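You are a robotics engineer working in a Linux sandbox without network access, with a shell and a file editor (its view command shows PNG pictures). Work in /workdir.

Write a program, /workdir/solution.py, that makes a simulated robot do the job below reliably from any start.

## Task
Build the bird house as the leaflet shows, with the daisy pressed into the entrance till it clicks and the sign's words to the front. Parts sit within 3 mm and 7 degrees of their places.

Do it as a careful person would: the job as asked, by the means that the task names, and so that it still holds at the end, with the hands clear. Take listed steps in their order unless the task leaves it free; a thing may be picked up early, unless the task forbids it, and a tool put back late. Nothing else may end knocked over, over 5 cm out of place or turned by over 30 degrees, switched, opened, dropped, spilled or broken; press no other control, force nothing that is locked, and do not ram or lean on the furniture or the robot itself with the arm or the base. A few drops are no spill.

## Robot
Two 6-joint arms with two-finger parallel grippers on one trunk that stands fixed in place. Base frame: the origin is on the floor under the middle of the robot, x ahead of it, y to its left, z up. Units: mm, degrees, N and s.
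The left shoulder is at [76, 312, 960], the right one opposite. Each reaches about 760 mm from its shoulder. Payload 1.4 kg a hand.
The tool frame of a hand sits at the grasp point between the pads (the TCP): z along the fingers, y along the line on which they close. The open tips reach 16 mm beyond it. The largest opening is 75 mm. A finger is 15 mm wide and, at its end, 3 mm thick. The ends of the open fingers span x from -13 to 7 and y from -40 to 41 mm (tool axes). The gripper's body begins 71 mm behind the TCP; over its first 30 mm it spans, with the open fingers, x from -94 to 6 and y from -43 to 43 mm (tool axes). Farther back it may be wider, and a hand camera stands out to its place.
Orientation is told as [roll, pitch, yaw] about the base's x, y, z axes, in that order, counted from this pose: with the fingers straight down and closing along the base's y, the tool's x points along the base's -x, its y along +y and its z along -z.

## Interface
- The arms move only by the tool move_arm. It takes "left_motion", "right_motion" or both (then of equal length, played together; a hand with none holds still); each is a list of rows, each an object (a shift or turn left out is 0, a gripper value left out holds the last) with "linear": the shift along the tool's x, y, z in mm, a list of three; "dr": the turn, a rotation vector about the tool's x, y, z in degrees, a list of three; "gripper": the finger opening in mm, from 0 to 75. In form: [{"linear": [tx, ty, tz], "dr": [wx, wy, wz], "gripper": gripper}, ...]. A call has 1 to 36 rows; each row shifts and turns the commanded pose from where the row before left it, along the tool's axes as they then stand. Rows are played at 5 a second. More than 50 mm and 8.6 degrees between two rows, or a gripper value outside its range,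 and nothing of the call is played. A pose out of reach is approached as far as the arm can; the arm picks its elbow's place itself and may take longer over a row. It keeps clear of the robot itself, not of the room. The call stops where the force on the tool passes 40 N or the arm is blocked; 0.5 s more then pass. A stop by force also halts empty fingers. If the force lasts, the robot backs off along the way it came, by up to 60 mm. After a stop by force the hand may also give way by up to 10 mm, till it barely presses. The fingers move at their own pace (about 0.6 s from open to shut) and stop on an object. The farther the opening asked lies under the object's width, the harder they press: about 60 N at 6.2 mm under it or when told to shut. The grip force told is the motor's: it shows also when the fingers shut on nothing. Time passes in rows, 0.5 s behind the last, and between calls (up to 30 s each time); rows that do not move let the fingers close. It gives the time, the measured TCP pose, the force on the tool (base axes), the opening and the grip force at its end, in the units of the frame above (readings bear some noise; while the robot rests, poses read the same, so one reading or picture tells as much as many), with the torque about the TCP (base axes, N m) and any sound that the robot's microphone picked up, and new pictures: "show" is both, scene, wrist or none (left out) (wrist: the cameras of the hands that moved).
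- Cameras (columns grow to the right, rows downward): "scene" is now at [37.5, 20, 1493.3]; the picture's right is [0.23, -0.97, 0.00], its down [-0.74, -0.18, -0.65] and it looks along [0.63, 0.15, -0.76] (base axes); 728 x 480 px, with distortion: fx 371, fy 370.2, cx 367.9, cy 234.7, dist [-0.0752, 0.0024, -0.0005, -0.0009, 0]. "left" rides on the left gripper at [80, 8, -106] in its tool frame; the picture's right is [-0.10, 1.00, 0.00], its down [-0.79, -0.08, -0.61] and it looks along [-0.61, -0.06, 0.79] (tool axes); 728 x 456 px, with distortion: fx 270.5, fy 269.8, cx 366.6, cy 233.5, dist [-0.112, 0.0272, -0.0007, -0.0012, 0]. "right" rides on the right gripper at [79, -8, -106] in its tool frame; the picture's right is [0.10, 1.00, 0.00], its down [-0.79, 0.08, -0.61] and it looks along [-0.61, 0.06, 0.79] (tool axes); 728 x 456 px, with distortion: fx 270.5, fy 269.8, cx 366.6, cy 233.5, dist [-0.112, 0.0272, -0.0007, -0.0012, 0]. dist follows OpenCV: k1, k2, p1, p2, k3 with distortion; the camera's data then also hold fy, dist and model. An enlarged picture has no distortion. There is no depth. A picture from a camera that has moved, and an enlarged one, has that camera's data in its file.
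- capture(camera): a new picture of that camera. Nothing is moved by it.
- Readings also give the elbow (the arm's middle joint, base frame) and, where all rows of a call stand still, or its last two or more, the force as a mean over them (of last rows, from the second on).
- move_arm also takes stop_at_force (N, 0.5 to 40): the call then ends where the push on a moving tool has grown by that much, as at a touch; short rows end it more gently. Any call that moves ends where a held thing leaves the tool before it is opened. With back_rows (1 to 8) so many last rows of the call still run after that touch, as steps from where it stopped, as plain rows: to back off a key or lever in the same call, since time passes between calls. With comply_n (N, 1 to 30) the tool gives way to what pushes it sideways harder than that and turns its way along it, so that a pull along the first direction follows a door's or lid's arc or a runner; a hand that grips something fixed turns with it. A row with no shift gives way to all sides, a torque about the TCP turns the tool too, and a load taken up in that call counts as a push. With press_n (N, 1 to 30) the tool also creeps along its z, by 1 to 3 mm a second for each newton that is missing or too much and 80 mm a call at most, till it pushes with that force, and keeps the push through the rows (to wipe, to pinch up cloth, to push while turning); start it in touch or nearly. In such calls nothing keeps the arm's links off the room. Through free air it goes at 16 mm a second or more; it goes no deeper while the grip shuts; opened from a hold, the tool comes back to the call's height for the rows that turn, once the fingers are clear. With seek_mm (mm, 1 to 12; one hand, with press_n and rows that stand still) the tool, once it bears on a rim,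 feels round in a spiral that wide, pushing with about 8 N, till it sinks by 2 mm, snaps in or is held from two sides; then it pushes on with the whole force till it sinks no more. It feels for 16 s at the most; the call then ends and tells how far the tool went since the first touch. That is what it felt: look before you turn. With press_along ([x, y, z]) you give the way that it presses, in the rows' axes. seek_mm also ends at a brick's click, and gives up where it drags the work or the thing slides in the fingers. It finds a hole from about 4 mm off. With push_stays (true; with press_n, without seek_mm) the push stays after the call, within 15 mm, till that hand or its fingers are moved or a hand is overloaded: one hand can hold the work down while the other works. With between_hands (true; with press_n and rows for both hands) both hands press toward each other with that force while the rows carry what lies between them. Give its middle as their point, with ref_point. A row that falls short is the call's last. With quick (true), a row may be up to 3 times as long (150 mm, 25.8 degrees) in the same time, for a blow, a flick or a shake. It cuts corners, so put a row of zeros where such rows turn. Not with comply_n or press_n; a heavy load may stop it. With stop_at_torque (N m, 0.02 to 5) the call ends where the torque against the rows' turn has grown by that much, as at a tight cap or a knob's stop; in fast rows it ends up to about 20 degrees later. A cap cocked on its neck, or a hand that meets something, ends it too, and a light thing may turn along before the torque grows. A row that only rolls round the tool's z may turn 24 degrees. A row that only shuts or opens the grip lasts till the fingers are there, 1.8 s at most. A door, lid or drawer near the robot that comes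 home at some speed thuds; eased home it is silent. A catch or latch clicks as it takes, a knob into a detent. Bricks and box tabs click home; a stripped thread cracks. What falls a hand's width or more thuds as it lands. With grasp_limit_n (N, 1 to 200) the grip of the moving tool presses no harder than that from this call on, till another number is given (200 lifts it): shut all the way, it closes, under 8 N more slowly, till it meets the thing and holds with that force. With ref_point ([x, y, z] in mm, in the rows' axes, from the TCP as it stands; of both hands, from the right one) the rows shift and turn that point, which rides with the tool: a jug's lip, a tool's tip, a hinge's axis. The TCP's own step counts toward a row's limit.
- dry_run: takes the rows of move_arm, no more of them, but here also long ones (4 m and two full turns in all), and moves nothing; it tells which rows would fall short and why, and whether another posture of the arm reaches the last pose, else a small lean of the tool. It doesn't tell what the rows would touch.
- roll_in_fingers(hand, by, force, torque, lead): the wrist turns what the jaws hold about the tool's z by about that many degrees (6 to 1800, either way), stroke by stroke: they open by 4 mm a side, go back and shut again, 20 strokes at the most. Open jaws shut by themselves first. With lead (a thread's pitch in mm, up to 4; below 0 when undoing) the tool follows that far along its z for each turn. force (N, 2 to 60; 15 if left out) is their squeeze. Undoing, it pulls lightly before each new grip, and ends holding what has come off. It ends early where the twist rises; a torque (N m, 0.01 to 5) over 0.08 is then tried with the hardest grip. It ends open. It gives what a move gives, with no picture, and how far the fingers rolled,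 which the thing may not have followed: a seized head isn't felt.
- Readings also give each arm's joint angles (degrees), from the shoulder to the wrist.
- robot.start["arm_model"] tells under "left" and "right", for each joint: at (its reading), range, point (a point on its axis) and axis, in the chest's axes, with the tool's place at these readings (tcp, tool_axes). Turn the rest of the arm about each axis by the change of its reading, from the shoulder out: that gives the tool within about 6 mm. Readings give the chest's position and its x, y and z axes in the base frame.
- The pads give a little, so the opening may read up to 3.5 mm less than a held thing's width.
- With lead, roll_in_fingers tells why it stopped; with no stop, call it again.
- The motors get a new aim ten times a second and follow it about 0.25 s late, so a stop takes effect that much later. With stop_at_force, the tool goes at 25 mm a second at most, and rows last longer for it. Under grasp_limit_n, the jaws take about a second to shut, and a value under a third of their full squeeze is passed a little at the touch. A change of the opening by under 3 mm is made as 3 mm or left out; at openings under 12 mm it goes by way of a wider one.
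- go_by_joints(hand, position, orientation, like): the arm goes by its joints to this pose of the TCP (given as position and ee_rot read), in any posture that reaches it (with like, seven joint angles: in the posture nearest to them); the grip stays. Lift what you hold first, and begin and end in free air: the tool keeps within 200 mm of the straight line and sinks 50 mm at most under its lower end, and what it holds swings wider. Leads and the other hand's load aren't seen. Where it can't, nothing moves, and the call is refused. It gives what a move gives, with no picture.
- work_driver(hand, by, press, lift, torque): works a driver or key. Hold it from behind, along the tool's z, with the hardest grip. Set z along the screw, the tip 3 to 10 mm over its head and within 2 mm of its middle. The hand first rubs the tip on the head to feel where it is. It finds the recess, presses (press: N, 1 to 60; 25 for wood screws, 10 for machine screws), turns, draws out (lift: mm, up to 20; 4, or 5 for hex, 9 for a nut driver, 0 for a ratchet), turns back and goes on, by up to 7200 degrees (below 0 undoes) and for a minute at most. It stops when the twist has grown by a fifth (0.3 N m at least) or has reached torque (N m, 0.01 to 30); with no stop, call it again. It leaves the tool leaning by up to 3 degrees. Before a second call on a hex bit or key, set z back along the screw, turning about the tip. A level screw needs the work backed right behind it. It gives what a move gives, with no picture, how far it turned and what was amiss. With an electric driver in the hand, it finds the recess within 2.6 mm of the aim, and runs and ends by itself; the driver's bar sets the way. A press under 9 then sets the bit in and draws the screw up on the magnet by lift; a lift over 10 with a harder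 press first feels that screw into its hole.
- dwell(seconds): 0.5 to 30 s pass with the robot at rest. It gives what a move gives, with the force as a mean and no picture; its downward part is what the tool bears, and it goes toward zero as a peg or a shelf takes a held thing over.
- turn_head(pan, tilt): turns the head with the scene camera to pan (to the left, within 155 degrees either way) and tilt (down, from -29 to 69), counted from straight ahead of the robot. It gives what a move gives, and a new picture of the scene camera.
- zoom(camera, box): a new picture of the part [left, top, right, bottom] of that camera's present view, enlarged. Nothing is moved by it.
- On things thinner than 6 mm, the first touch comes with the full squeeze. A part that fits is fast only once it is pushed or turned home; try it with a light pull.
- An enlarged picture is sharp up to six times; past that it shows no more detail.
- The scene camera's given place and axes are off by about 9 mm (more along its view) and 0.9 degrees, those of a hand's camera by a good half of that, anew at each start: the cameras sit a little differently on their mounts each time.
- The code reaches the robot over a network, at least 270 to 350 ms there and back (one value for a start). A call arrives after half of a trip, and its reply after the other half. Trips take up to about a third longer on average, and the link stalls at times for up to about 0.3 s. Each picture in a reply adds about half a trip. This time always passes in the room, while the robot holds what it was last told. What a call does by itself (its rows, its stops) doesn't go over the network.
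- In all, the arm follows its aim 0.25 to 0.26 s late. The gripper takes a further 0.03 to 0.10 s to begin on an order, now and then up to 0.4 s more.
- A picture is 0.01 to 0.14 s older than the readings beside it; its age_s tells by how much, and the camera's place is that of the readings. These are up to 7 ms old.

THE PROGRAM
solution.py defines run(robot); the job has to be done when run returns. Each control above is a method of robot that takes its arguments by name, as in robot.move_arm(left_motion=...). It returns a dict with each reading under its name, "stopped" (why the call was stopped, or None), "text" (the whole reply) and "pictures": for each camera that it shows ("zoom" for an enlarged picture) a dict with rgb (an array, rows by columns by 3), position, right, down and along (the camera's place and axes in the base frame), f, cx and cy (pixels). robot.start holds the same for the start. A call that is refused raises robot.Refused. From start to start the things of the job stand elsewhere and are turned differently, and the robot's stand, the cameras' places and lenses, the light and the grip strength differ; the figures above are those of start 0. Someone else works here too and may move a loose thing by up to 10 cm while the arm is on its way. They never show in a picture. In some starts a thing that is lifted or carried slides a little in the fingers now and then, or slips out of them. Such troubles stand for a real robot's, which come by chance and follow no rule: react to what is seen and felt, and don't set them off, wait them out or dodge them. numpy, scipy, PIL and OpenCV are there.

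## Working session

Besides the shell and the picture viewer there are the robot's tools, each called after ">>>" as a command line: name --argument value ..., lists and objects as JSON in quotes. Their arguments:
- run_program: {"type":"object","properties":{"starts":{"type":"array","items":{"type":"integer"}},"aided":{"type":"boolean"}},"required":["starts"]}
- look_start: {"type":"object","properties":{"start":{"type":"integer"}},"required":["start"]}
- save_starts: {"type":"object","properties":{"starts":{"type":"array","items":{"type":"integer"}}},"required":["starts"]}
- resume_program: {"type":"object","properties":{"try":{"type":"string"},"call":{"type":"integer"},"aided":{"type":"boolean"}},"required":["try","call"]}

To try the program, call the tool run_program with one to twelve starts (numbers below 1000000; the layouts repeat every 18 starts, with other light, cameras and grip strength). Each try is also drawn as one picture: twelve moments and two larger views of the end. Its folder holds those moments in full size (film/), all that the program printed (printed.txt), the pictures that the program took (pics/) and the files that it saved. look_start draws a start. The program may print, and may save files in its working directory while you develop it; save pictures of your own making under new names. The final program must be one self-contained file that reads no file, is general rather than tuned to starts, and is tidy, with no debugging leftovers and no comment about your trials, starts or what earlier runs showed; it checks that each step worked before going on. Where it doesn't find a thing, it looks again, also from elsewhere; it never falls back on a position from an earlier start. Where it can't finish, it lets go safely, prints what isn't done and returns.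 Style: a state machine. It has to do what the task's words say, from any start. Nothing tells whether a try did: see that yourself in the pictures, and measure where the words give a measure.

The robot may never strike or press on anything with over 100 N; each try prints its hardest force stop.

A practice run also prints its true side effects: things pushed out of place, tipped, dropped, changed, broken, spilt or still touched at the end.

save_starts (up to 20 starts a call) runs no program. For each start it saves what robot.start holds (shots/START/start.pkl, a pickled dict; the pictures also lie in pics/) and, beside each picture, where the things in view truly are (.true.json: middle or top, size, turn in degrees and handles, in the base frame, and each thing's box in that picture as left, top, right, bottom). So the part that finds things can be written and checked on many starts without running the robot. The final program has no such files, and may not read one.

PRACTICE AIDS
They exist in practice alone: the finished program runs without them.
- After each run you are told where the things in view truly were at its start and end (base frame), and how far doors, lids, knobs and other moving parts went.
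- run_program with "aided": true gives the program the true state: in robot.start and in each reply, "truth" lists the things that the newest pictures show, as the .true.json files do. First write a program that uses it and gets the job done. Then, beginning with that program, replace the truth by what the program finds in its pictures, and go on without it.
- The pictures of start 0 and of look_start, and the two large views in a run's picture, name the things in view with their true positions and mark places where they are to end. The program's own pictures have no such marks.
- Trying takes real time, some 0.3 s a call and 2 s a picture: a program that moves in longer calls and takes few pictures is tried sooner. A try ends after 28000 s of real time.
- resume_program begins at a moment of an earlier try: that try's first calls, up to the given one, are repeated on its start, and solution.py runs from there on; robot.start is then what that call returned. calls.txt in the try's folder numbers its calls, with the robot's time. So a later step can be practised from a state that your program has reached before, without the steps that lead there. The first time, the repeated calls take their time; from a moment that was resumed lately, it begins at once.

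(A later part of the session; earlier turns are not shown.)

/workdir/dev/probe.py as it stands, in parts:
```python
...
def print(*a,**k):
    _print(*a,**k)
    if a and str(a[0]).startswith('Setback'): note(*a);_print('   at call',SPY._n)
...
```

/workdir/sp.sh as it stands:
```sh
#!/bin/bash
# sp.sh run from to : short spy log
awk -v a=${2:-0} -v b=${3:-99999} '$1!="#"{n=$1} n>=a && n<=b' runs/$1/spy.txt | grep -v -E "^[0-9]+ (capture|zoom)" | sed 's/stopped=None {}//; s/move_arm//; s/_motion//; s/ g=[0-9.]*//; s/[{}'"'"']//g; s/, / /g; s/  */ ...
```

View /workdir/dev/v.png

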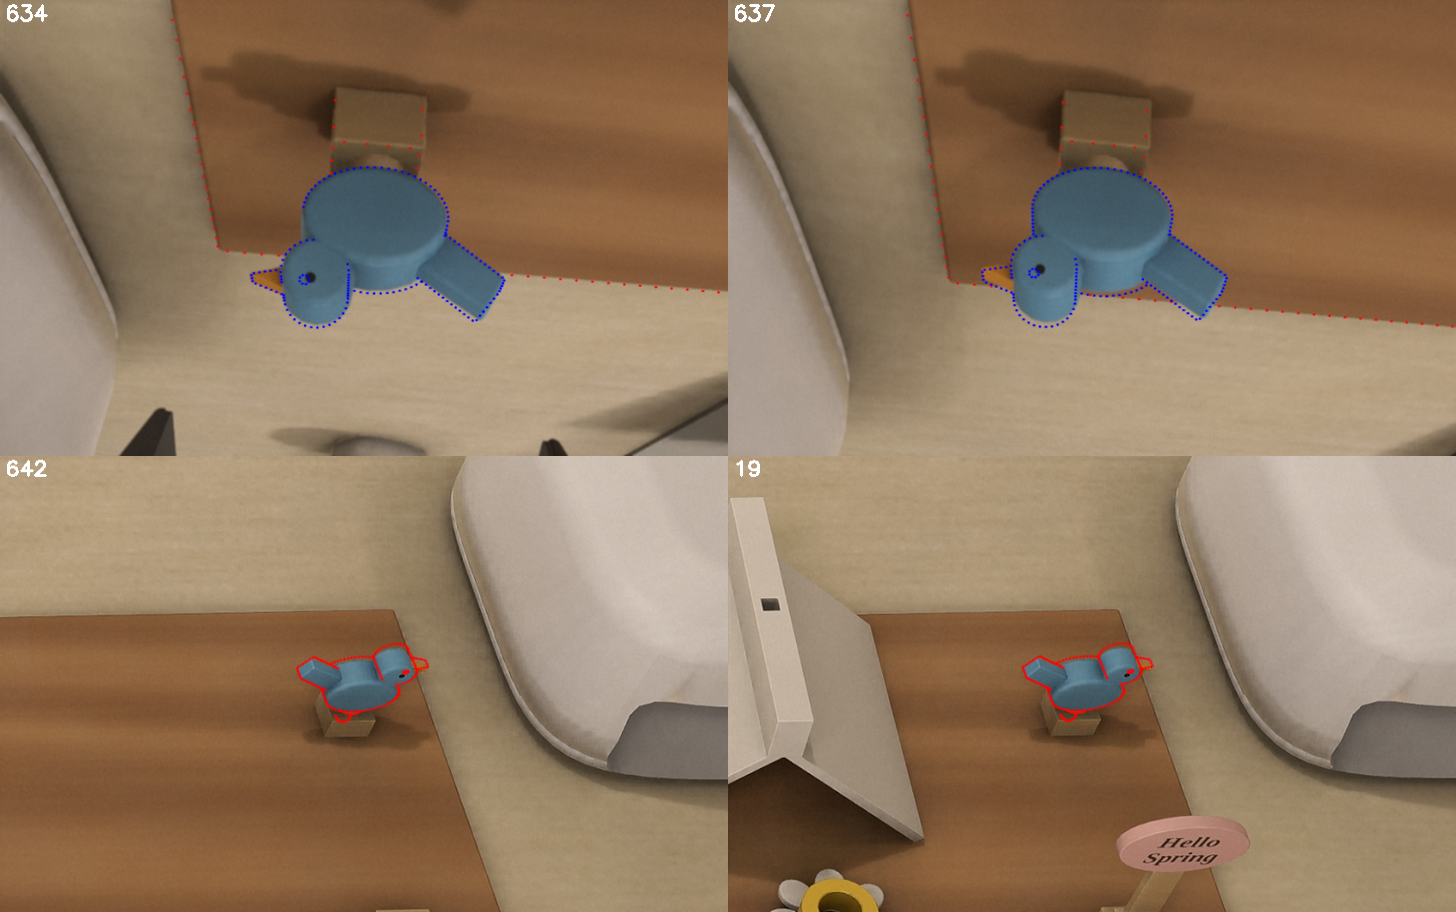

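```bash
cd /workdir && ./sp.sh 024_start3 488 545 170; awk '$1>=490 && $1<=560' runs/024_start3/vision.txt | grep -E "sign|right|plate" | cut -c1-150
```

```text
488 turn_head pan: 0 tilt: 52 t=907.3 p=[198.6 -524.8 1020.9] r=[1.2 -1.1 -54.2] f=[-0.3 0.6 -0.3] gap=37.8 
# choose daisy None
# pick sign 9
491 right: 22 t=914.9 p=[314.3 -369.5 882.5] r=[-1.8 -10.5 85.2] f=[-0.9 -0.3 0.3] gap=19.8 
494 right: 6 t=918.2 p=[310.3 -366.8 853.8] r=[-1.0 -10.6 85.2] f=[-0.9 -0.6 0.3] gap=19.8 
495 right: 5 t=920.0 p=[312.5 -364.7 836.2] r=[-0.4 -10.3 85.2] f=[-0.4 0.4 0.2] gap=19.8 
496 right: 1 t=921.3 p=[312.1 -364.8 836.0] r=[-0.2 -10.3 85.1] f=[-0.6 0.1 0.2] gap=5.1 
497 right: 6 t=923.3 p=[309.6 -363.7 867.1] r=[0.4 -10.4 85.1] f=[0.2 -0.3 -1.2] gap=5.1 
# steady sign 9
# carry sign 9
498 right: 36 t=932.3 p=[367.2 90.9 938.6] r=[-2.9 -14.6 93.4] f=[-5.2 -6.0 -2.9] gap=5.1 
499 right: 3 t=933.8 p=[366.8 91.5 885.7] r=[0.4 -11.0 92.8] f=[-2.8 -3.7 -0.9] gap=5.1 
# Setback: the sign has slid in the fingers.
# recover sign 9
# survey sign 9
502 right: 36 t=945.2 p=[398.2 -345.1 1006.7] r=[2.3 -5.4 13.4] f=[2.5 -1.0 0.1] gap=5.1 
503 right: 22 t=950.5 p=[199.6 -523.1 1019.4] r=[1.2 -0.9 -53.8] f=[-0.6 3.6 -2.7] gap=5.1 
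504 turn_head pan: 0 tilt: 52 t=951.8 p=[199.7 -523.2 1019.5] r=[1.1 -1.0 -53.9] f=[0.4 0.1 -0.1] gap=5.1 
# choose sign None
# steady sign None
# carry sign None
507 right: 19 t=960.1 p=[312.3 -351.0 901.4] r=[1.4 -9.8 -95.6] f=[1.7 -1.1 0.3] gap=5.1 
# mouth [[1.3 -0.2 44.9]] rot [-0.3 -0.5 -0.5] lag [-1.6 1.7 -0. ]
# insert sign None
510 right: 5 t=964.0 p=[314.2 -351.5 877.2] r=[1.5 -10.5 -95.4] f=[0.6 -0.9 -0.1] gap=5.1 
511 right: 4 t=965.7 p=[315.3 -350.8 866.9] r=[1.4 -10.5 -95.3] f=[-0.1 -0.2 1.1] gap=5.1 
# mouth [[-0.1 -5.4 10.9]] rot [-0.1 0. -0.8] lag [-2.7 -0.7 0.7]
514 right: 2 t=969.0 p=[309.2 -350.2 867.6] r=[1.1 -10.8 -94.4] f=[1.0 -0.8 0.0] gap=5.1 
515 right: 4 t=970.6 p=[309.0 -350.4 858.7] r=[1.2 -10.7 -94.4] f=[2.0 0.4 0.1] gap=5.1 
# mouth [[-0.6 0.5 2.5]] rot [0. 0.4 0.1] lag [-2.7 0.5 -0.2]
518 right: 4 t=974.2 p=[310.2 -351.9 854.7] r=[1.3 -10.4 -94.4] f=[0.5 0.8 -0.1] gap=5.1 
# lead -2.6 -> [-1.4 -0.9 -1.5 -0.1 0.1 0.1]
519 right: 2 t=975.5 p=[310.2 -351.9 851.3] r=[1.3 -10.4 -94.4] f=[0.2 -0.3 2.0] gap=5.1 
# lead -5.5 -> [-1.4 -0.8 -4.9 -0.1 0.1 0.1]
520 right: 2 t=976.7 p=[311.1 -352.9 847.5] r=[1.5 -10.4 -94.4] f=[0.3 0.5 2.0] gap=5.1 
521 right: 2 t=978.0 p=[311.1 -353.2 847.3] r=[1.5 -10.4 -94.4] f=[-0.1 1.2 5.1] gap=5.1 
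522 right: 4 t=979.7 p=[310.8 -352.5 847.1] r=[1.6 -10.5 -94.3] f=[-0.7 0.5 6.6] gap=5.1 
523 right: 5 t=981.6 p=[310.3 -353.2 847.9] r=[1.6 -10.4 -94.3] f=[-0.2 0.6 -0.3] gap=5.1 
# push_home [-2.6 -1.3 3.2 -0.3 0. 0.2]
# release sign None
524 right: 1 t=982.9 p=[310.5 -353.0 848.3] r=[1.6 -10.4 -94.3] f=[-0.9 0.7 -0.4] gap=14.1 
525 right: 8 t=985.3 p=[309.5 -344.7 890.5] r=[1.3 -10.2 -94.3] f=[-0.4 0.6 -1.2] gap=14.1 
# check sign None
# seat False
528 right: 2 t=987.8 p=[307.8 -343.8 922.7] r=[1.0 -10.1 -94.3] f=[-1.7 -0.7 -1.9] gap=14.1 
# seat False
# Setback: the sign is not to be seen in its place.
# recover sign None
# survey sign None
531 right: 20 t=993.9 p=[199.0 -524.1 1020.9] r=[0.8 -1.2 -54.1] f=[-0.7 1.2 -1.7] gap=14.1 
532 turn_head pan: 0 tilt: 52 t=995.3 p=[199.1 -524.2 1020.9] r=[0.8 -1.3 -54.1] f=[0.1 0.3 -1.2] gap=14.1 
# choose sign None
# search sign None
542 left: 25 t=1010.7 p=[374.3 298.1 1032.8] r=[-1.9 -14.5 1.4] f=[3.5 1.1 2.5] gap=12.2 
493 right sup=0.54 n=116 d=[ 2.56 -3.77 -0.35  0.11  0.28 -0.75] at=[ 334.5 -271.1  755.7] yaw=-96.9 up=1.00
493 sign sup=0.73 n=143 d=[ 1.19 -0.68 -0.71 -1.39 -0.73  0.68] at=[ 292.7 -364.3  766.3] yaw=-95.7 up=1.00
501 sign sup=0.58 n=170 d=[-0.95 -0.01 -0.51 -0.14  0.3   0.12] at=[354.3  91.1 823. ] yaw=-87.7 up=1.00
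501 sign sup=0.80 n=162 d=[ 4.48 -0.37  1.5  -0.09 -0.88  0.12] at=[353.8  97.2 816.9] yaw=-87.7 up=1.00
505 plate sup=0.99 n=158 d=[-0.    0.   -0.01 -0.    0.    0.  ] at=[406.   17.7 766. ] yaw=-87.9 up=1.00
505 right sup=0.84 n=125 d=[ 0.17 -0.17  0.02  0.   -0.   -0.03] at=[ 338.4 -269.1  756. ] yaw=-96.1 up=1.00
509 sign sup=0.67 n=167 d=[0.15 0.03 0.25 0.01 0.03 0.13] at=[ 296.8 -358.   824.3] yaw=84.1 up=1.00
509 sign sup=0.63 n=87 d=[-1.25 -0.06 -0.81 -0.56  0.85  0.24] at=[ 294.9 -376.4  841.6] yaw=84.3 up=0.91
509 right sup=0.47 n=79 d=[-1.04 -3.66 -0.68 -0.4  -0.22  0.71] at=[ 334.9 -267.7  755.3] yaw=-95.4 up=1.00
513 sign sup=0.72 n=179 d=[ 0.45  0.02  0.44  0.07 -0.07 -0.22] at=[ 298.9 -358.3  790.2] yaw=84.1 up=1.00
513 sign sup=0.56 n=122 d=[ 3.89 -0.08 -1.62 -0.51 -3.97  0.31] at=[ 297.6 -372.5  804.7] yaw=84.8 up=0.94
513 right sup=0.52 n=72 d=[-1.5  -3.29 -0.02  0.02 -0.01  0.26] at=[ 331.7 -265.9  755.3] yaw=-95.2 up=1.00
517 sign sup=0.74 n=182 d=[ 0.44 -0.05  0.54 -0.02 -0.   -0.37] at=[ 292.2 -358.1  782.1] yaw=84.8 up=1.00
517 sign sup=0.61 n=115 d=[-0.25 -0.02 -1.85 -0.42 -0.34  0.13] at=[ 290.8 -376.1  798. ] yaw=85.6 up=0.91
517 right sup=0.57 n=71 d=[-0.09 -0.55  0.33 -0.05  0.11 -0.1 ] at=[ 331.2 -265.7  755.7] yaw=-95.3 up=1.00
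527 right sup=0.52 n=75 d=[-1.96 -3.13  0.09 -0.28 -0.13  0.83] at=[ 335.5 -266.8  756.1] yaw=-95.3 up=1.00
527 sign sup=0.41 n=207 d=[ 0.    1.38  0.01 -1.8   0.62  1.41] at=[ 295.5 -358.5  768.5] yaw=86.1 up=1.00
530 right sup=0.51 n=81 d=[-0.55 -2.95  1.4  -0.18 -0.06  0.74] at=[ 335.5 -268.3  757.4] yaw=-95.4 up=1.00
530 sign sup=0.39 n=212 d=[ 0.02  1.28 -0.04 -1.73 -0.47  2.  ] at=[ 295.5 -359.9  769.6] yaw=86.6 up=1.00
533 plate sup=0.99 n=158 d=[ 0.  0. -0. -0.  0.  0.] at=[406.   17.7 766. ] yaw=-87.9 up=1.00
533 right sup=0.77 n=125 d=[-0.12 -0.06  0.01  0.   -0.   -0.02] at=[ 338.3 -269.   756. ] yaw=-96.2 up=1.00
534 sign sup=0.16 n=169 d=[-1.97  4.49  0.03  0.05  0.01 -0.1 ] at=[ 303.  -358.7  768. ] yaw=-96.3 up=1.00
535 sign sup=0.21 n=171 d=[ 3.87  0.32 -1.88  0.07 -3.72 -0.56] at=[ 360.1 -418.9  754.6] yaw=-78.7 up=-0.00
536 sign sup=0.19 n=167 d=[-4.17  0.56  0.72 -0.18 -2.32 -0.15] at=[ 290.1 -428.8  759.7] yaw=2.3 up=-0.00
537 sign sup=0.16 n=188 d=[ 0.23  0.12 -1.24 -0.02 -2.75 -0.08] at=[ 792.  -258.6  754.2] yaw=-132.3 up=-0.00
538 sign sup=0.11 n=187 d=[-6.55  1.04  0.03  0.1  -1.03 -0.29] at=[738.7 596.8 755.3] yaw=-76.0 up=-0.00
539 sign sup=0.14 n=193 d=[ 3.37  1.27 -3.77  0.34 -0.93  0.04] at=[566.8 603.8 753. ] yaw=-119.1 up=0.01
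540 sign sup=0.12 n=193 d=[ 4.93  1.24  2.5  -0.07 -1.25  0.11] at=[609.8 581.7 753.1] yaw=-163.7 up=-0.00
544 sign sup=0.12 n=187 d=[-9.18  0.85 -2.6   0.83  5.95  0.18] at=[566.7 595.6 755.2] yaw=65.9 up=-0.01
545 sign sup=0.10 n=169 d=[-2.88 -0.45 -0.77 -0.22  1.18 -0.3 ] at=[737.6 600.2 754.8] yaw=118.8 up=-0.00
546 sign sup=0.09 n=190 d=[ 0.21 -0.75 -4.65 -0.06  1.05 -0.07] at=[630.3 464.3 753.6] yaw=-178.9 up=0.00
547 sign sup=0.10 n=188 d=[ 8.91 -0.7   0.3  -0.22 -7.92  0.09] at=[748.7 516.2 753.6] yaw=-97.9 up=0.00
550 sign sup=0.24 n=196 d=[ 8.    0.16 -0.48 -0.73 -7.31 -0.22] at=[ 780.2 -458.3  754.1] yaw=-157.7 up=-0.01
551 sign sup=0.22 n=186 d=[ 1.96  1.18  2.4  -0.23 -0.62  0.2 ] at=[ 285.3 -415.9  755.5] yaw=-0.6 up=0.00
552 sign sup=0.22 n=191 d=[ 1.15  0.05 -3.17 -0.14 -3.12 -0.43] at=[ 671.6 -165.1  754.2] yaw=-26.9 up=-0.00
557 sign sup=0.16 n=121 d=[ 0.39 -0.55  3.54  0.23 -1.8  -0.19] at=[546.7 501.7 754.9] yaw=-103.2 up=0.00
558 sign sup=0.18 n=188 d=[-2.26 -0.75 -0.98  0.15  7.82 -0.38] at=[ 802.  -346.1  755. ] yaw=-37.8 up=0.00
559 sign sup=0.14 n=187 d=[-3.42  1.12  0.54 -0.29  1.    0.28] at=[709.7 558.8 753.2] yaw=119.0 up=-0.01
560 sign sup=0.13 n=191 d=[-1.41 -0.19  0.09  0.45  4.16  0.16] at=[715.  454.2 754.1] yaw=-115.8 up=-0.01
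```

```bash
cd /workdir && python dev/show.py 024_start3 492 493 500 501 516 517 527 534
```

```text
(no output)
```

View /workdir/dev/v.png

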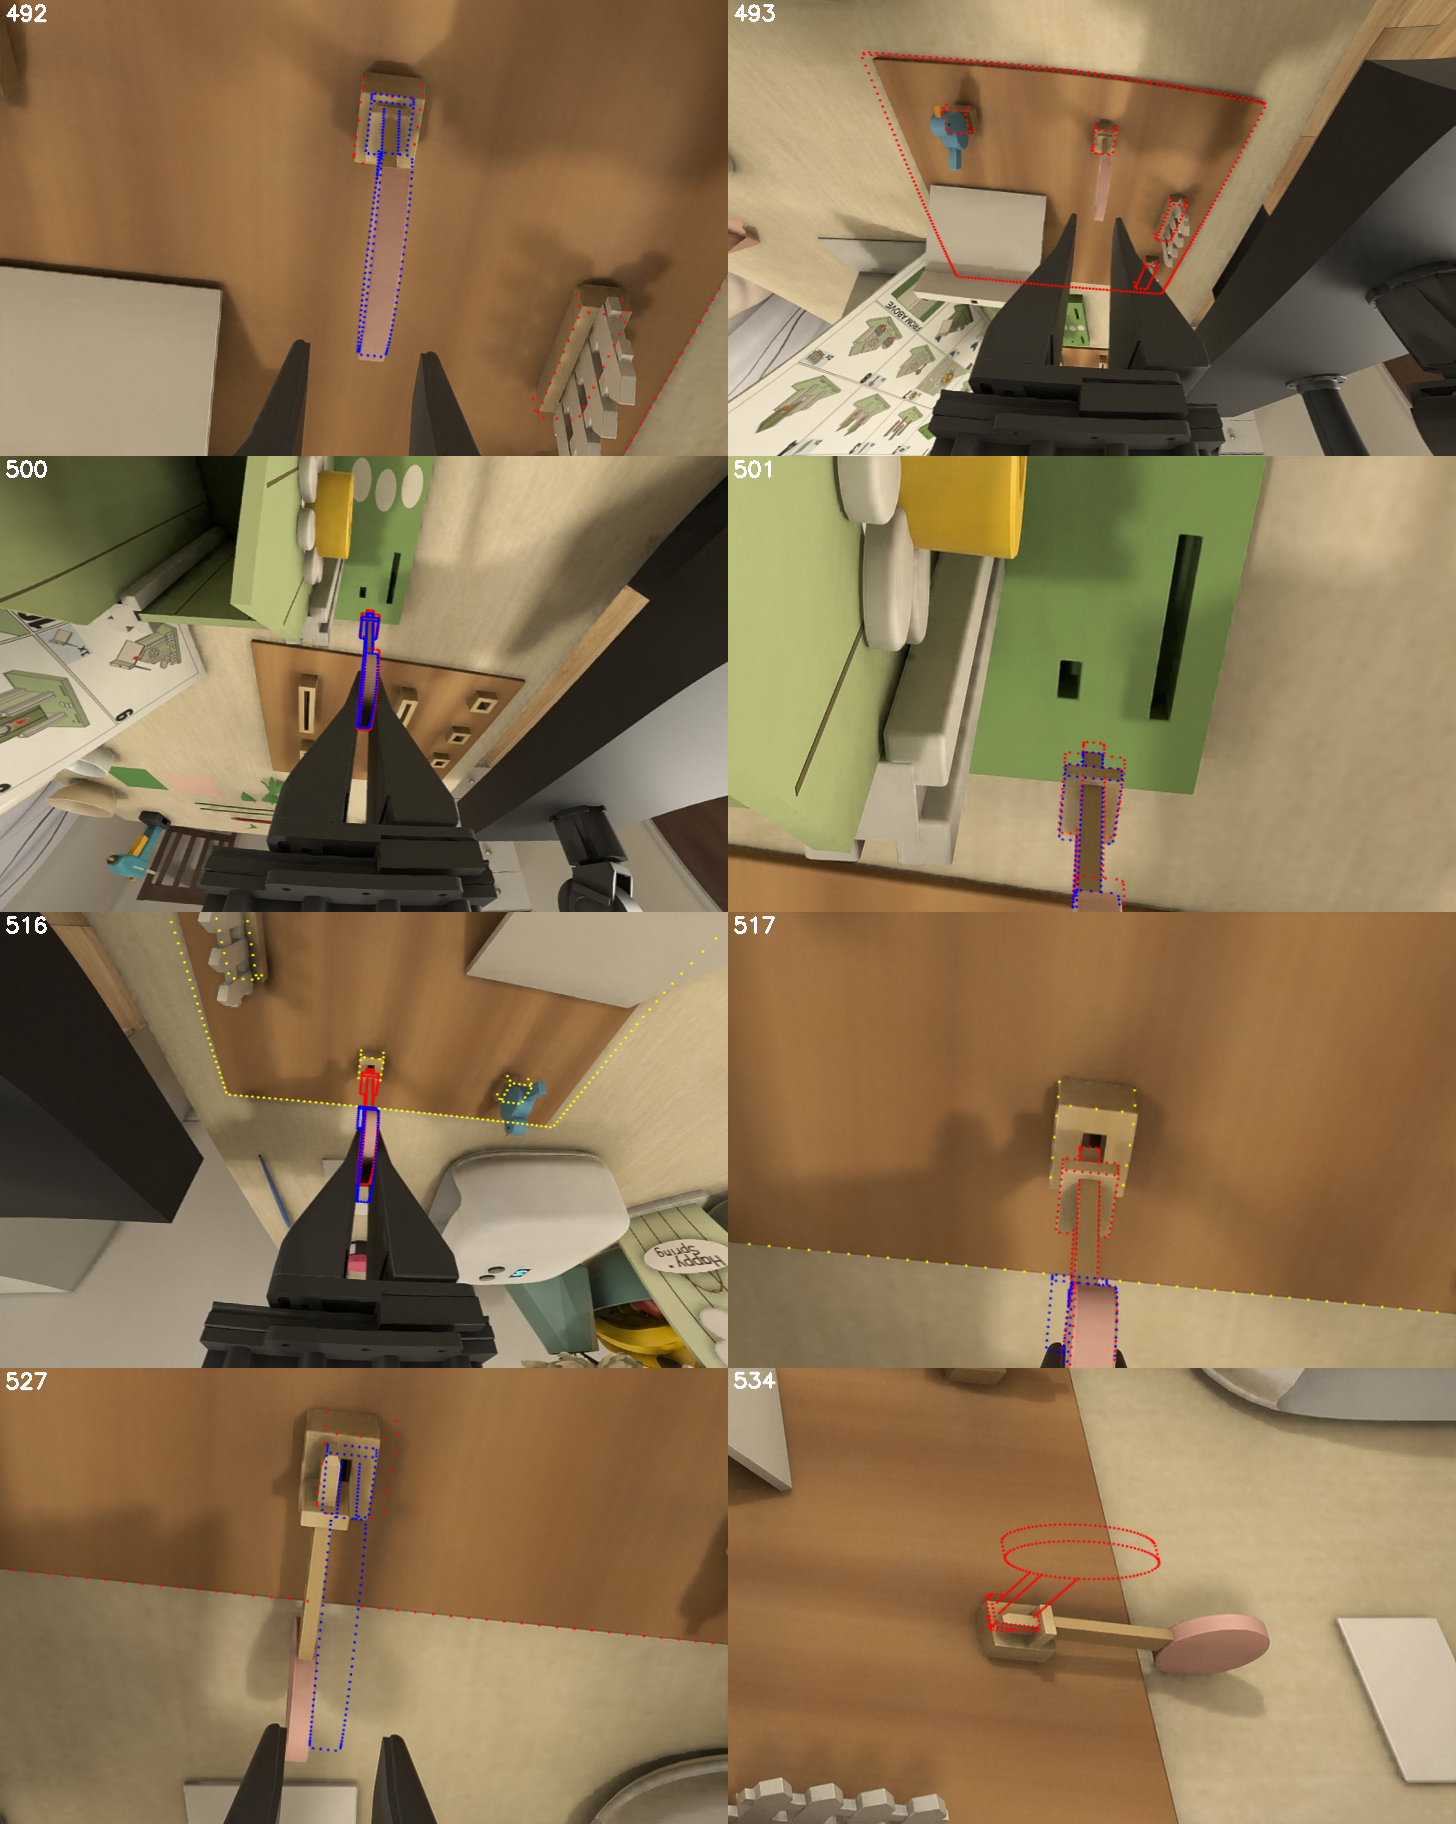

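```bash
cd /workdir && cat > dev/ins.py <<'E'
# per insertion: attempts, final height, seat
import sys,re
for run in sys.argv[1:]:
    print('==',run);n=0;cur=None
    for l in open(f'runs/{run}/spy.txt'):
        if not l.startswith('#'): n=int(l.split()[0]);continue
        t=l[1:].split()
        if t[0]=='insert':
            if cur: print(cur)
            cur=f'{n} '+' '.join(t[1:])+':'
        elif cur is None: continue
        elif t[0]=='mouth': cur+=' m'
        elif t[0]=='lead':
            v=[float(x) for x in re.findall(r'-?\d+\.\d*',l)];cur+=f'({v[1]:.1f},{v[2]:.1f},{v[3]:.1f})' if v[0]>-3 else f'>{v[3]:.1f}'
        elif t[0]=='felt': cur+=' F'+t[1]
        elif t[0]=='push_home': cur+=' H'+re.findall(r'-?\d+\.\d*',l)[2]
        elif t[0]=='seat': cur+=' S'+re.sub(r'np.|array|\s+',' ',l[8:]).replace('  ',' ')
        elif t[0]=='Setback:': cur+=' !!'+' '.join(t[1:])+f'@{n}'
    print(cur)
E
python dev/ins.py 024_start0 024_start1 024_start2 024_start3 | cut -c1-330
```

```text
== 024_start0
60 post 3: m m(-1.2,-0.4,-1.1)>-1.1 m(0.2,0.3,-4.3)>-6.1 H0.7 S ( True_, ([-0.2, 0.1, -0.7, -0.1, 0.4, -1.4]))  m
121 post 0: m m(0.9,-0.1,-3.3)>-6.4 H-0.5 S ( True_, ([-0.2, 0. , -0.3, 0.1, 0. , -0.1]))  m
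157 post 1: m m(0.4,1.1,-0.0) m m(-0.3,-0.2,-3.1)>-5.5 H0.3 S ( True_, ([-0.2, -0.1, -0.2, -0. , 0.1, 0. ]))  m
200 post 2: m m(-0.1,-0.2,-2.9)>-5.8 H-0.2 S ( True_, ([-0. , 0.2, -0.1, 0.1, 0. , -1.3]))  m
237 side wall 4: m m(0.1,-0.5,-2.3)>-5.6 H0.9 S ( True_, ([ 0. , 0. , 0.3, -0.1, -0.8, -0. ]))  m
282 side wall 5: m m(6.0,-4.4,1.1) m m(4.5,-0.6,-0.2) m m(2.9,-2.4,0.1) m(2.7,-1.4,1.8) m(-0.0,1.2,-1.2)>-4.0 H0.8 S ( True_, ([-0.2, 0.1, -0. , -0.4, -0.7, -0.5]))  m
354 plain gable 6: m(-0.7,0.5,-1.3)>-5.2 H2.7 S ( True_, ([-0.2, -0.4, 0.1, -0.5, -0.2, -0.1]))  m
394 entrance gable 7: m m(-0.0,0.5,-2.7)>-6.7 H1.1 S ( True_, ([-0.8, 0.3, 0.4, 0.3, -0. , -0.4]))  m
445 daisy 8: m m(0.4,-0.2,-2.3)>-6.4 S ( True_, ([-0.1, 0.2, -0.3, -0.9, -0.2, -0.2]))  m
490 sign 9: m m m(1.3,1.0,-3.6)>-7.0 H-1. S ( True_, ([ 0.3, 0.1, 0.2, -1.1, 0.4, 0.7]))  m
528 fence 10: m m(0.7,-0.5,-1.3)>-5.0 H0.8 S ( True_, ([ 0.6, -0.3, 0.2, -1.4, -0.1, 0. ]))  m
568 fence 11: m m(-0.7,-0.2,-0.3) m(-0.1,0.7,-1.1)>-6.5 H0.8 S ( True_, ([ 0. , -0.4, 0.2, -0.2, 0.1, -0.4]))  m
608 roof 12: m m(-0.8,-0.3,-2.9)>-5.0 H0.6 S ( True_, ([-0.5, -1.1, 0.6, -0.3, -0.1, -0.7]))  !!the bird is not where it was.@638 !!the bird cannot be brought to its place.@647 !!the bird cannot be brought to its place.@650 !!the bird cannot be brought to its place.@653 !!the bird cannot be brought to its place.@656 !!the bird c
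== 024_start1
86 post 3: m m(-0.5,0.6,-2.4)>-6.7 H0.2 S ( True_, ([-0. , -0.1, -0.4, 0.1, -0.3, -1.4]))  m
147 post 0: m m(-1.2,-1.3,-6.8)>-8.4 H2. S ( True_, ([-0.1, 0.1, -0. , -0. , -0.7, -0.1]))  m
181 post 1: m m(0.3,0.2,-3.2)>-4.4 H0.6 S ( True_, ([-0. , -0. , -0.3, 0.1, 0. , 0.3]))  m
219 post 2: m m(0.7,0.6,-2.1)>-3.8 H0.1 S ( True_, ([ 0.5, 0.1, -0. , -0. , -0.2, -0.4]))  m
253 side wall 4: m m(0.3,0.1,-2.4)>-5.9 H0.8 S ( True_, ([-0. , 0.2, 0.2, -0.2, -0.7, 0.2]))  m
302 side wall 5: m m(-1.2,-0.1,-3.8)>-5.8 H0.1 S ( True_, ([ 0. , 0.1, 0.3, -0.4, -0.8, -0.6]))  m
349 plain gable 6: m m(-0.0,-0.1,-3.1)>-6.3 H0.8 S ( True_, ([ 0.3, -0.2, -0. , -0.5, -0. , -0.4]))  m
395 entrance gable 7: m m m m(-0.7,0.2,-2.8)>-4.8 H0.6 S ( True_, ([-0.3, 0.2, 0.2, -0.2, -0.8, 0.2]))  m
456 daisy 8: m m(-0.3,1.8,-0.2) m(-0.3,0.8,-0.8)>-1.2 m(0.2,-0.5,-2.5)>-4.1 S ( True_, ([ 1.3, 0.6, 0.7, -0.6, 0.2, 0.8]))  m
513 sign 9: m m m(0.1,0.3,-1.0)>-6.3 H0.8 S ( True_, ([ 0.3, 0.5, -0.1, -1.2, 0.3, 0.1]))  m
550 fence None: m m m(0.1,0.1,-3.5)>-6.8 H0.2 S ( True_, ([ 0.4, -0.1, 0.2, -0.2, -0.1, 0.2]))  m
593 fence 10: m m(0.9,0.1,-0.5) m(-0.3,0.1,-2.6)>-5.1 H0.8 S ( True_, ([-0.3, 0.2, -0.1, -0.1, -0. , 0.5]))  m
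636 fence 11: m m(0.3,-1.9,-0.1) m m m(-0.0,-1.3,0.3) m(-0.5,-0.3,-3.0)>-5.9 H0.5 S ( True_, ([ 0.4, 0. , 0.2, 0.2, -0.2, 0.3]))  m
689 roof 12: m(-0.6,0.1,-1.5)>-3.5 H4.5 S ( True_, ([ 1.4, 0.1, -0.8, 0.3, 0.2, -0.1]))  !!the bird cannot be brought to its place.@710 !!the bird cannot be brought to its place.@713 !!the bird cannot be brought to its place.@716 !!the bird cannot be brought to its place.@719 !!the bird cannot be brought to its place.@722 !!the 
== 024_start2
71 post 2: m m(1.1,-1.1,-1.8)>-3.5 H-0.7 S ( True_, ([ 0.1, -0.1, -0.6, -0.1, 0.3, -0.3]))  m
149 post 0: m m m m(-0.5,-0.6,0.5) m m(-0.3,0.9,-2.2)>-4.2 H-1.3 S ( True_, ([-0.2, 0.1, -0.1, 0.1, -0.3, -0.5]))  m
201 post 1: m m(-0.6,0.2,-0.6) m(1.3,1.1,-1.3)>-4.0 H0.8 S ( True_, ([-0.1, -0. , -0.3, 0.1, 0.2, -0.9]))  m
238 post 3: m m(0.7,0.6,-2.3)>-4.5 H-0.6 S ( True_, ([ 0.2, 0.3, -0.7, 0. , 0.1, -0.3]))  m
274 side wall 4: m m(-1.1,-0.5,-4.0)>-6.6 H2.1 S ( True_, ([-0.2, -0.1, 0. , 0.1, -0.7, 0.7]))  m
320 side wall 5: m m m(5.4,-0.5,0.6) m m(-1.6,0.1,-3.4)>-4.8 H0.5 S ( True_, ([ 0.2, -0. , 0.2, 0. , 0.3, -0.7]))  m
376 plain gable 6: m m m(-0.5,0.4,-4.8)>-5.9 H2. S ( True_, ([ 0.4, 0.4, -0.2, 0.4, 0.1, -0.5]))  m
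427 entrance gable 7: m m(-1.0,0.2,-3.3)>-6.5 H2. S ( True_, ([-0.7, 0.3, 0.3, 0.1, -0.1, -0.3]))  m
479 daisy 8: m m(-1.1,0.4,-1.7)>-2.0 m m(2.7,0.5,0.0) m(-0.3,0.9,-0.1) m m m(-0.7,0.4,0.3) m(-0.1,-1.1,-3.7)>-6.6 S ( True_, ([ 1. , 0.2, -0.6, 0.3, -1. , 2.3]))  m
557 sign 9: m m m(-2.4,-0.6,0.4) m m m(-0.1,0.4,-3.0)>-5.4 H0.1 S ( True_, ([ 0.6, 0.2, 0.2, -0.9, 0.3, 0.4]))  m
614 fence 10: m m(0.6,-0.7,-3.8)>-5.0 H0.3 S ( True_, ([ 0.2, 0.4, -0.1, -0.6, -0.1, -0.1]))  !!the fence has slid in the fingers.@647 m
656 fence 11: m m m m m(-1.4,1.7,-3.4)>-3.7 H-1.6 S ( True_, ([ 0. , 0.3, -0.1, -0.7, -0.1, 0.2]))  m
707 roof 12: m m m(-0.1,1.0,-2.0)>-2.2 m m(-0.5,1.3,-4.2)>-6.6 H3.3 S ( True_, ([ 1.1, -2. , 0.7, 0.1, -0. , 0.5]))  !!the bird has slid in the fingers.@760 m
767 bird None: m m m(0.3,-0.3,-2.1)>-2.3 m(-0.9,0.7,-0.4) m(-0.2,1.4,0.1) m(0.1,0.7,-0.0) m(0.0,1.2,0.2) m m(0.7,0.7,-0.0) m(2.6,-0.0,-0.1) m(0.1,1.8,-0.1) m(0.5,0.0,-0.1) m(-0.7,2.0,0.2) m(-0.1,-0.5,-0.1) m(0.3,-0.0,0.2) m(0.3,0.5,-0.1) m(1.1,1.3,-0.1) m(-0.7,0.9,0.3) m(1.0,1.6,-0.1) m m !!the bird does not go in.@868 m
877 bird None: m m(-0.2,0.2,-0.9)>-1.0 m(0.7,-1.6,0.1) m(1.4,0.1,-0.2) m(1.1,1.2,0.3) m(-0.4,1.0,0.1) m(1.4,1.1,-0.3) m m(0.2,0.9,-3.0)>-6.1 H0.9 S ( True_, ([-0.1, 0.4, -0.6, -1.6, 0.2, -1.5]))  !!the bird is not where it was.@942 !!the bird is not where it was.@954 !!the bird is not where it was.@966 !!the bird is not where it
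== 024_start3
66 post 3: m m(0.1,0.6,-1.9)>-4.3 H-0. S ( True_, ([-0.2, 0.1, -0.7, 0.3, 0.2, 0.8]))  m
149 post 0: m m(0.6,-0.9,-2.1)>-6.0 H2.6 S ( True_, ([ 0.1, 0.1, -0.5, 0.2, -0.3, 0.1]))  m
184 post 1: m m(0.3,0.4,-2.3)>-2.9 m(0.6,-0.0,-1.2)>-3.3 H3.4 S ( True_, ([ 0. , -0. , -0.3, 0.1, 0.3, -0.2]))  m
226 post 2: m m(-0.9,0.4,-1.4)>-2.5 m(0.1,0.2,-0.1) m(1.4,0.3,-1.3)>-4.1 H2.7 S ( True_, ([ 0.1, 0.4, -0.6, 0.1, 0.6, 0. ]))  m
272 side wall 4: m(-0.5,-0.7,-2.7)>-5.2 H3.7 S ( True_, ([-0.1, 0.1, 0.1, 0. , -0.9, -0.1]))  m
316 side wall 5: m(0.3,-0.6,-1.7)>-4.8 H3.5 S ( True_, ([-0.2, 0.1, -0. , -0.5, -0.2, 0. ]))  m
360 plain gable 6: m(0.3,-0.6,-2.8)>-4.9 H1.8 S ( True_, ([-0.1, -0.2, 0. , -0.3, 0. , -0.5]))  m
400 entrance gable 7: m m(-1.0,0.5,-3.3)>-5.9 H1.2 S ( True_, ([-0.2, -0.2, 0. , -0. , -0.6, 0.2]))  m
456 daisy 8: m m(0.4,-0.8,-3.0)>-5.7 S ( True_, ([ 1.4, 0.3, 0.9, -0.3, -0.3, 0.4]))  !!the sign has slid in the fingers.@501 m
509 sign None: m m(-1.4,-0.9,-1.5)>-4.9 H3.2 S False  S False  !!the sign is not to be seen in its place.@530
```

```bash
cd /workdir && ./sp.sh 024_start2 636 648 170; awk '$1>=636 && $1<=648' runs/024_start2/vision.txt | grep -E "fence|right" | cut -c1-150;  ./sp.sh 024_start2 748 761 170; awk '$1>=748 && $1<=790' runs/024_start2/vision.txt | grep -E "bird|right" | cut -c1-150
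```

```text
# choose fence None
# pick fence 11
638 right: 25 t=1170.8 p=[423.8 -236.1 836.8] r=[-3.4 -41.1 90.2] f=[2.2 -0.5 0.0] gap=19.4 
641 right: 6 t=1174.1 p=[423.1 -221.4 813.2] r=[-3.3 -40.8 91.8] f=[0.2 -0.1 0.4] gap=19.4 
642 right: 5 t=1176.0 p=[424.1 -211.3 797.3] r=[-3.1 -40.9 91.7] f=[-1.4 -0.7 0.3] gap=19.4 
643 right: 1 t=1177.2 p=[423.6 -211.2 796.9] r=[-2.9 -40.9 91.6] f=[0.9 -0.6 0.5] gap=4.1 
644 right: 6 t=1179.3 p=[420.1 -211.4 827.7] r=[-2.0 -40.9 91.0] f=[-0.4 -0.2 -1.0] gap=4.1 
# steady fence 11
# carry fence 11
645 right: 16 t=1183.4 p=[398.5 40.5 858.2] r=[-2.2 -41.5 92.0] f=[0.3 0.4 0.3] gap=4.1 
# Setback: the fence has slid in the fingers.
# recover fence 11
# survey fence 11
648 right: 36 t=1194.5 p=[294.5 -484.9 989.3] r=[5.1 -7.2 -27.3] f=[3.6 -3.8 1.5] gap=4.1 
636 right sup=0.83 n=138 d=[-0.38 -0.19  0.    0.   -0.   -0.03] at=[ 533.3 -204.3  756. ] yaw=-92.7 up=1.00
637 fence sup=0.77 n=219 d=[-0.04 -0.21  0.05 -0.02  0.14 -0.22] at=[403.5 147.8 766. ] yaw=88.2 up=1.00
640 right sup=0.57 n=92 d=[ 1.1  -5.25 -3.56 -0.02 -0.22  1.18] at=[ 528.  -205.2  752.4] yaw=-91.6 up=1.00
640 fence sup=0.65 n=95 d=[-0.81 -0.56  0.06  0.53  0.16  0.09] at=[ 417.9 -219.9  764.5] yaw=88.7 up=1.00
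647 fence sup=0.44 n=154 d=[-0.29 -0.49 -0.86 -0.06 -0.01  0.43] at=[398.4  27.5 823.1] yaw=89.1 up=1.00
647 fence sup=0.55 n=193 d=[-1.4  -0.06 -0.2   0.03 -0.64 -0.42] at=[398.3  40.9 815. ] yaw=88.2 up=0.98
749 right: 6 t=1389.4 p=[667.7 -295.4 797.2] r=[-1.5 -41.6 -21.8] f=[-4.9 -0.9 0.8] gap=28.3 
750 right: 4 t=1391.2 p=[678.0 -300.1 785.8] r=[-1.7 -41.7 -21.6] f=[-10.4 -0.2 0.6] gap=28.3 
751 right: 1 t=1392.3 p=[679.4 -299.4 787.3] r=[-1.7 -41.7 -21.2] f=[-2.3 -0.9 0.4] gap=28.3 
752 right: 1 t=1393.3 p=[675.9 -299.8 782.5] r=[-1.9 -41.2 -21.0] f=[1.9 0.4 -0.2] gap=28.3 
753 right: 1 t=1394.5 p=[677.3 -300.1 785.6] r=[-1.9 -41.3 -21.4] f=[-2.4 -0.4 0.0] gap=28.3 
754 right: 1 t=1395.5 p=[678.5 -299.6 788.4] r=[-1.7 -41.5 -21.4] f=[-3.8 0.3 -0.2] gap=28.3 
755 right: 1 t=1396.8 p=[677.3 -300.6 786.2] r=[-1.3 -41.3 -21.6] f=[9.7 0.7 -1.9] gap=28.3 
756 right: 1 t=1398.0 p=[677.0 -300.7 785.9] r=[-1.4 -41.4 -21.8] f=[2.5 0.2 -0.5] gap=13.1 
757 right: 6 t=1400.1 p=[677.8 -300.9 819.2] r=[-1.4 -41.5 -21.8] f=[0.0 0.2 -0.9] gap=13.1 
# steady bird None
# carry bird None
758 right: 6 t=1402.2 p=[615.0 -299.0 849.6] r=[1.1 -39.8 -47.0] f=[2.1 0.4 -0.4] gap=13.0 
# Setback: the bird has slid in the fingers.
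# recover bird None
# survey bird None
761 right: 29 t=1411.5 p=[187.8 -519.2 1019.4] r=[1.1 -1.0 -54.9] f=[1.5 -0.4 0.7] gap=13.0 
748 bird sup=0.72 n=133 d=[-8.14  7.21 -1.27 -1.71  0.03 -0.2 ] at=[ 675.1 -308.5  758.5] yaw=-24.0 up=1.00
760 bird sup=0.47 n=150 d=[-0.37  0.2   1.19  0.96 -0.16 -0.27] at=[ 614.3 -308.5  826.3] yaw=-47.9 up=1.00
760 bird sup=0.69 n=161 d=[ 0.95  0.09 -3.29  0.07 -1.3   1.03] at=[ 610.8 -304.8  829.5] yaw=-46.6 up=1.00
763 right sup=0.88 n=153 d=[-0.02  0.05  0.   -0.   -0.    0.05] at=[ 533.3 -204.3  756. ] yaw=-92.7 up=1.00
767 bird sup=0.73 n=179 d=[-0.04  0.04 -0.11 -0.24  0.19 -0.15] at=[ 615.  -310.7  831.2] yaw=-47.8 up=1.00
767 bird sup=0.73 n=175 d=[ 0.02  0.04 -0.12 -0.24  0.18 -0.15] at=[ 615.1 -310.8  831.1] yaw=-47.8 up=1.00
767 right sup=0.62 n=57 d=[-5.08 -4.51 -1.37 -0.2   0.04  0.66] at=[ 529.  -199.1  754.6] yaw=-92.0 up=1.00
771 bird sup=0.72 n=197 d=[-0.07 -0.03  0.09 -0.3  -0.2  -0.44] at=[ 610.1 -299.9  789.8] yaw=-47.4 up=1.00
771 bird sup=0.73 n=207 d=[ 1.18 -0.11  0.45 -0.46 -4.44 -0.59] at=[ 608.8 -298.5  790.3] yaw=-47.6 up=0.99
771 right sup=0.61 n=58 d=[-2.46 -2.01  0.35 -0.11 -0.14  0.23] at=[ 527.1 -196.5  755. ] yaw=-91.8 up=1.00
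775 bird sup=0.67 n=188 d=[-0.55  0.02 -0.44 -0.07  1.03 -0.6 ] at=[ 608.7 -299.5  780. ] yaw=-47.2 up=1.00
775 bird sup=0.65 n=220 d=[ 0.65 -0.11  0.61 -0.45 -2.99 -0.76] at=[ 607.4 -298.2  781.3] yaw=-47.4 up=0.99
775 right sup=0.65 n=54 d=[-1.56 -1.79  0.11 -0.19 -0.29 -0.34] at=[ 525.3 -194.9  755.1] yaw=-92.1 up=1.00
779 bird sup=0.69 n=209 d=[-0.49  0.   -0.3  -0.13  0.78 -0.64] at=[ 606.7 -297.7  780.9] yaw=-47.0 up=1.00
779 bird sup=0.64 n=207 d=[-0.94 -0.17  1.33 -0.62 -0.84 -0.99] at=[ 604.3 -295.3  783.1] yaw=-47.5 up=0.98
779 right sup=0.70 n=54 d=[-1.51  0.37 -0.28 -0.26 -0.21 -0.02] at=[ 525.8 -193.4  754.8] yaw=-92.1 up=1.00
785 bird sup=0.66 n=205 d=[-0.42 -0.01 -0.21 -0.16  0.54 -0.66] at=[ 608.8 -295.3  781.2] yaw=-47.1 up=1.00
785 bird sup=0.64 n=194 d=[ 0.38 -0.11  0.36 -0.77 -1.51 -0.53] at=[ 607.2 -293.7  782. ] yaw=-47.2 up=0.98
785 right sup=0.72 n=56 d=[-0.15  1.01 -0.75 -0.15 -0.09 -0.38] at=[ 526.8 -193.3  754. ] yaw=-92.5 up=1.00
790 bird sup=0.68 n=201 d=[-0.15  0.03  0.21 -0.18 -0.37 -0.61] at=[ 606.2 -297.5  779.6] yaw=-47.4 up=1.00
790 bird sup=0.68 n=204 d=[-0.17  0.02  0.03 -0.16 -0.03 -0.69] at=[ 606.2 -297.5  779.4] yaw=-47.5 up=1.00
790 right sup=0.71 n=56 d=[ 1.38  0.22  0.34  0.01  0.   -0.23] at=[ 526.9 -194.7  754.4] yaw=-92.8 up=1.00
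```

```bash
cd /workdir && python dev/show.py 024_start2 639 646 647 747 759 760 785 939
```

```text
(no output)
```

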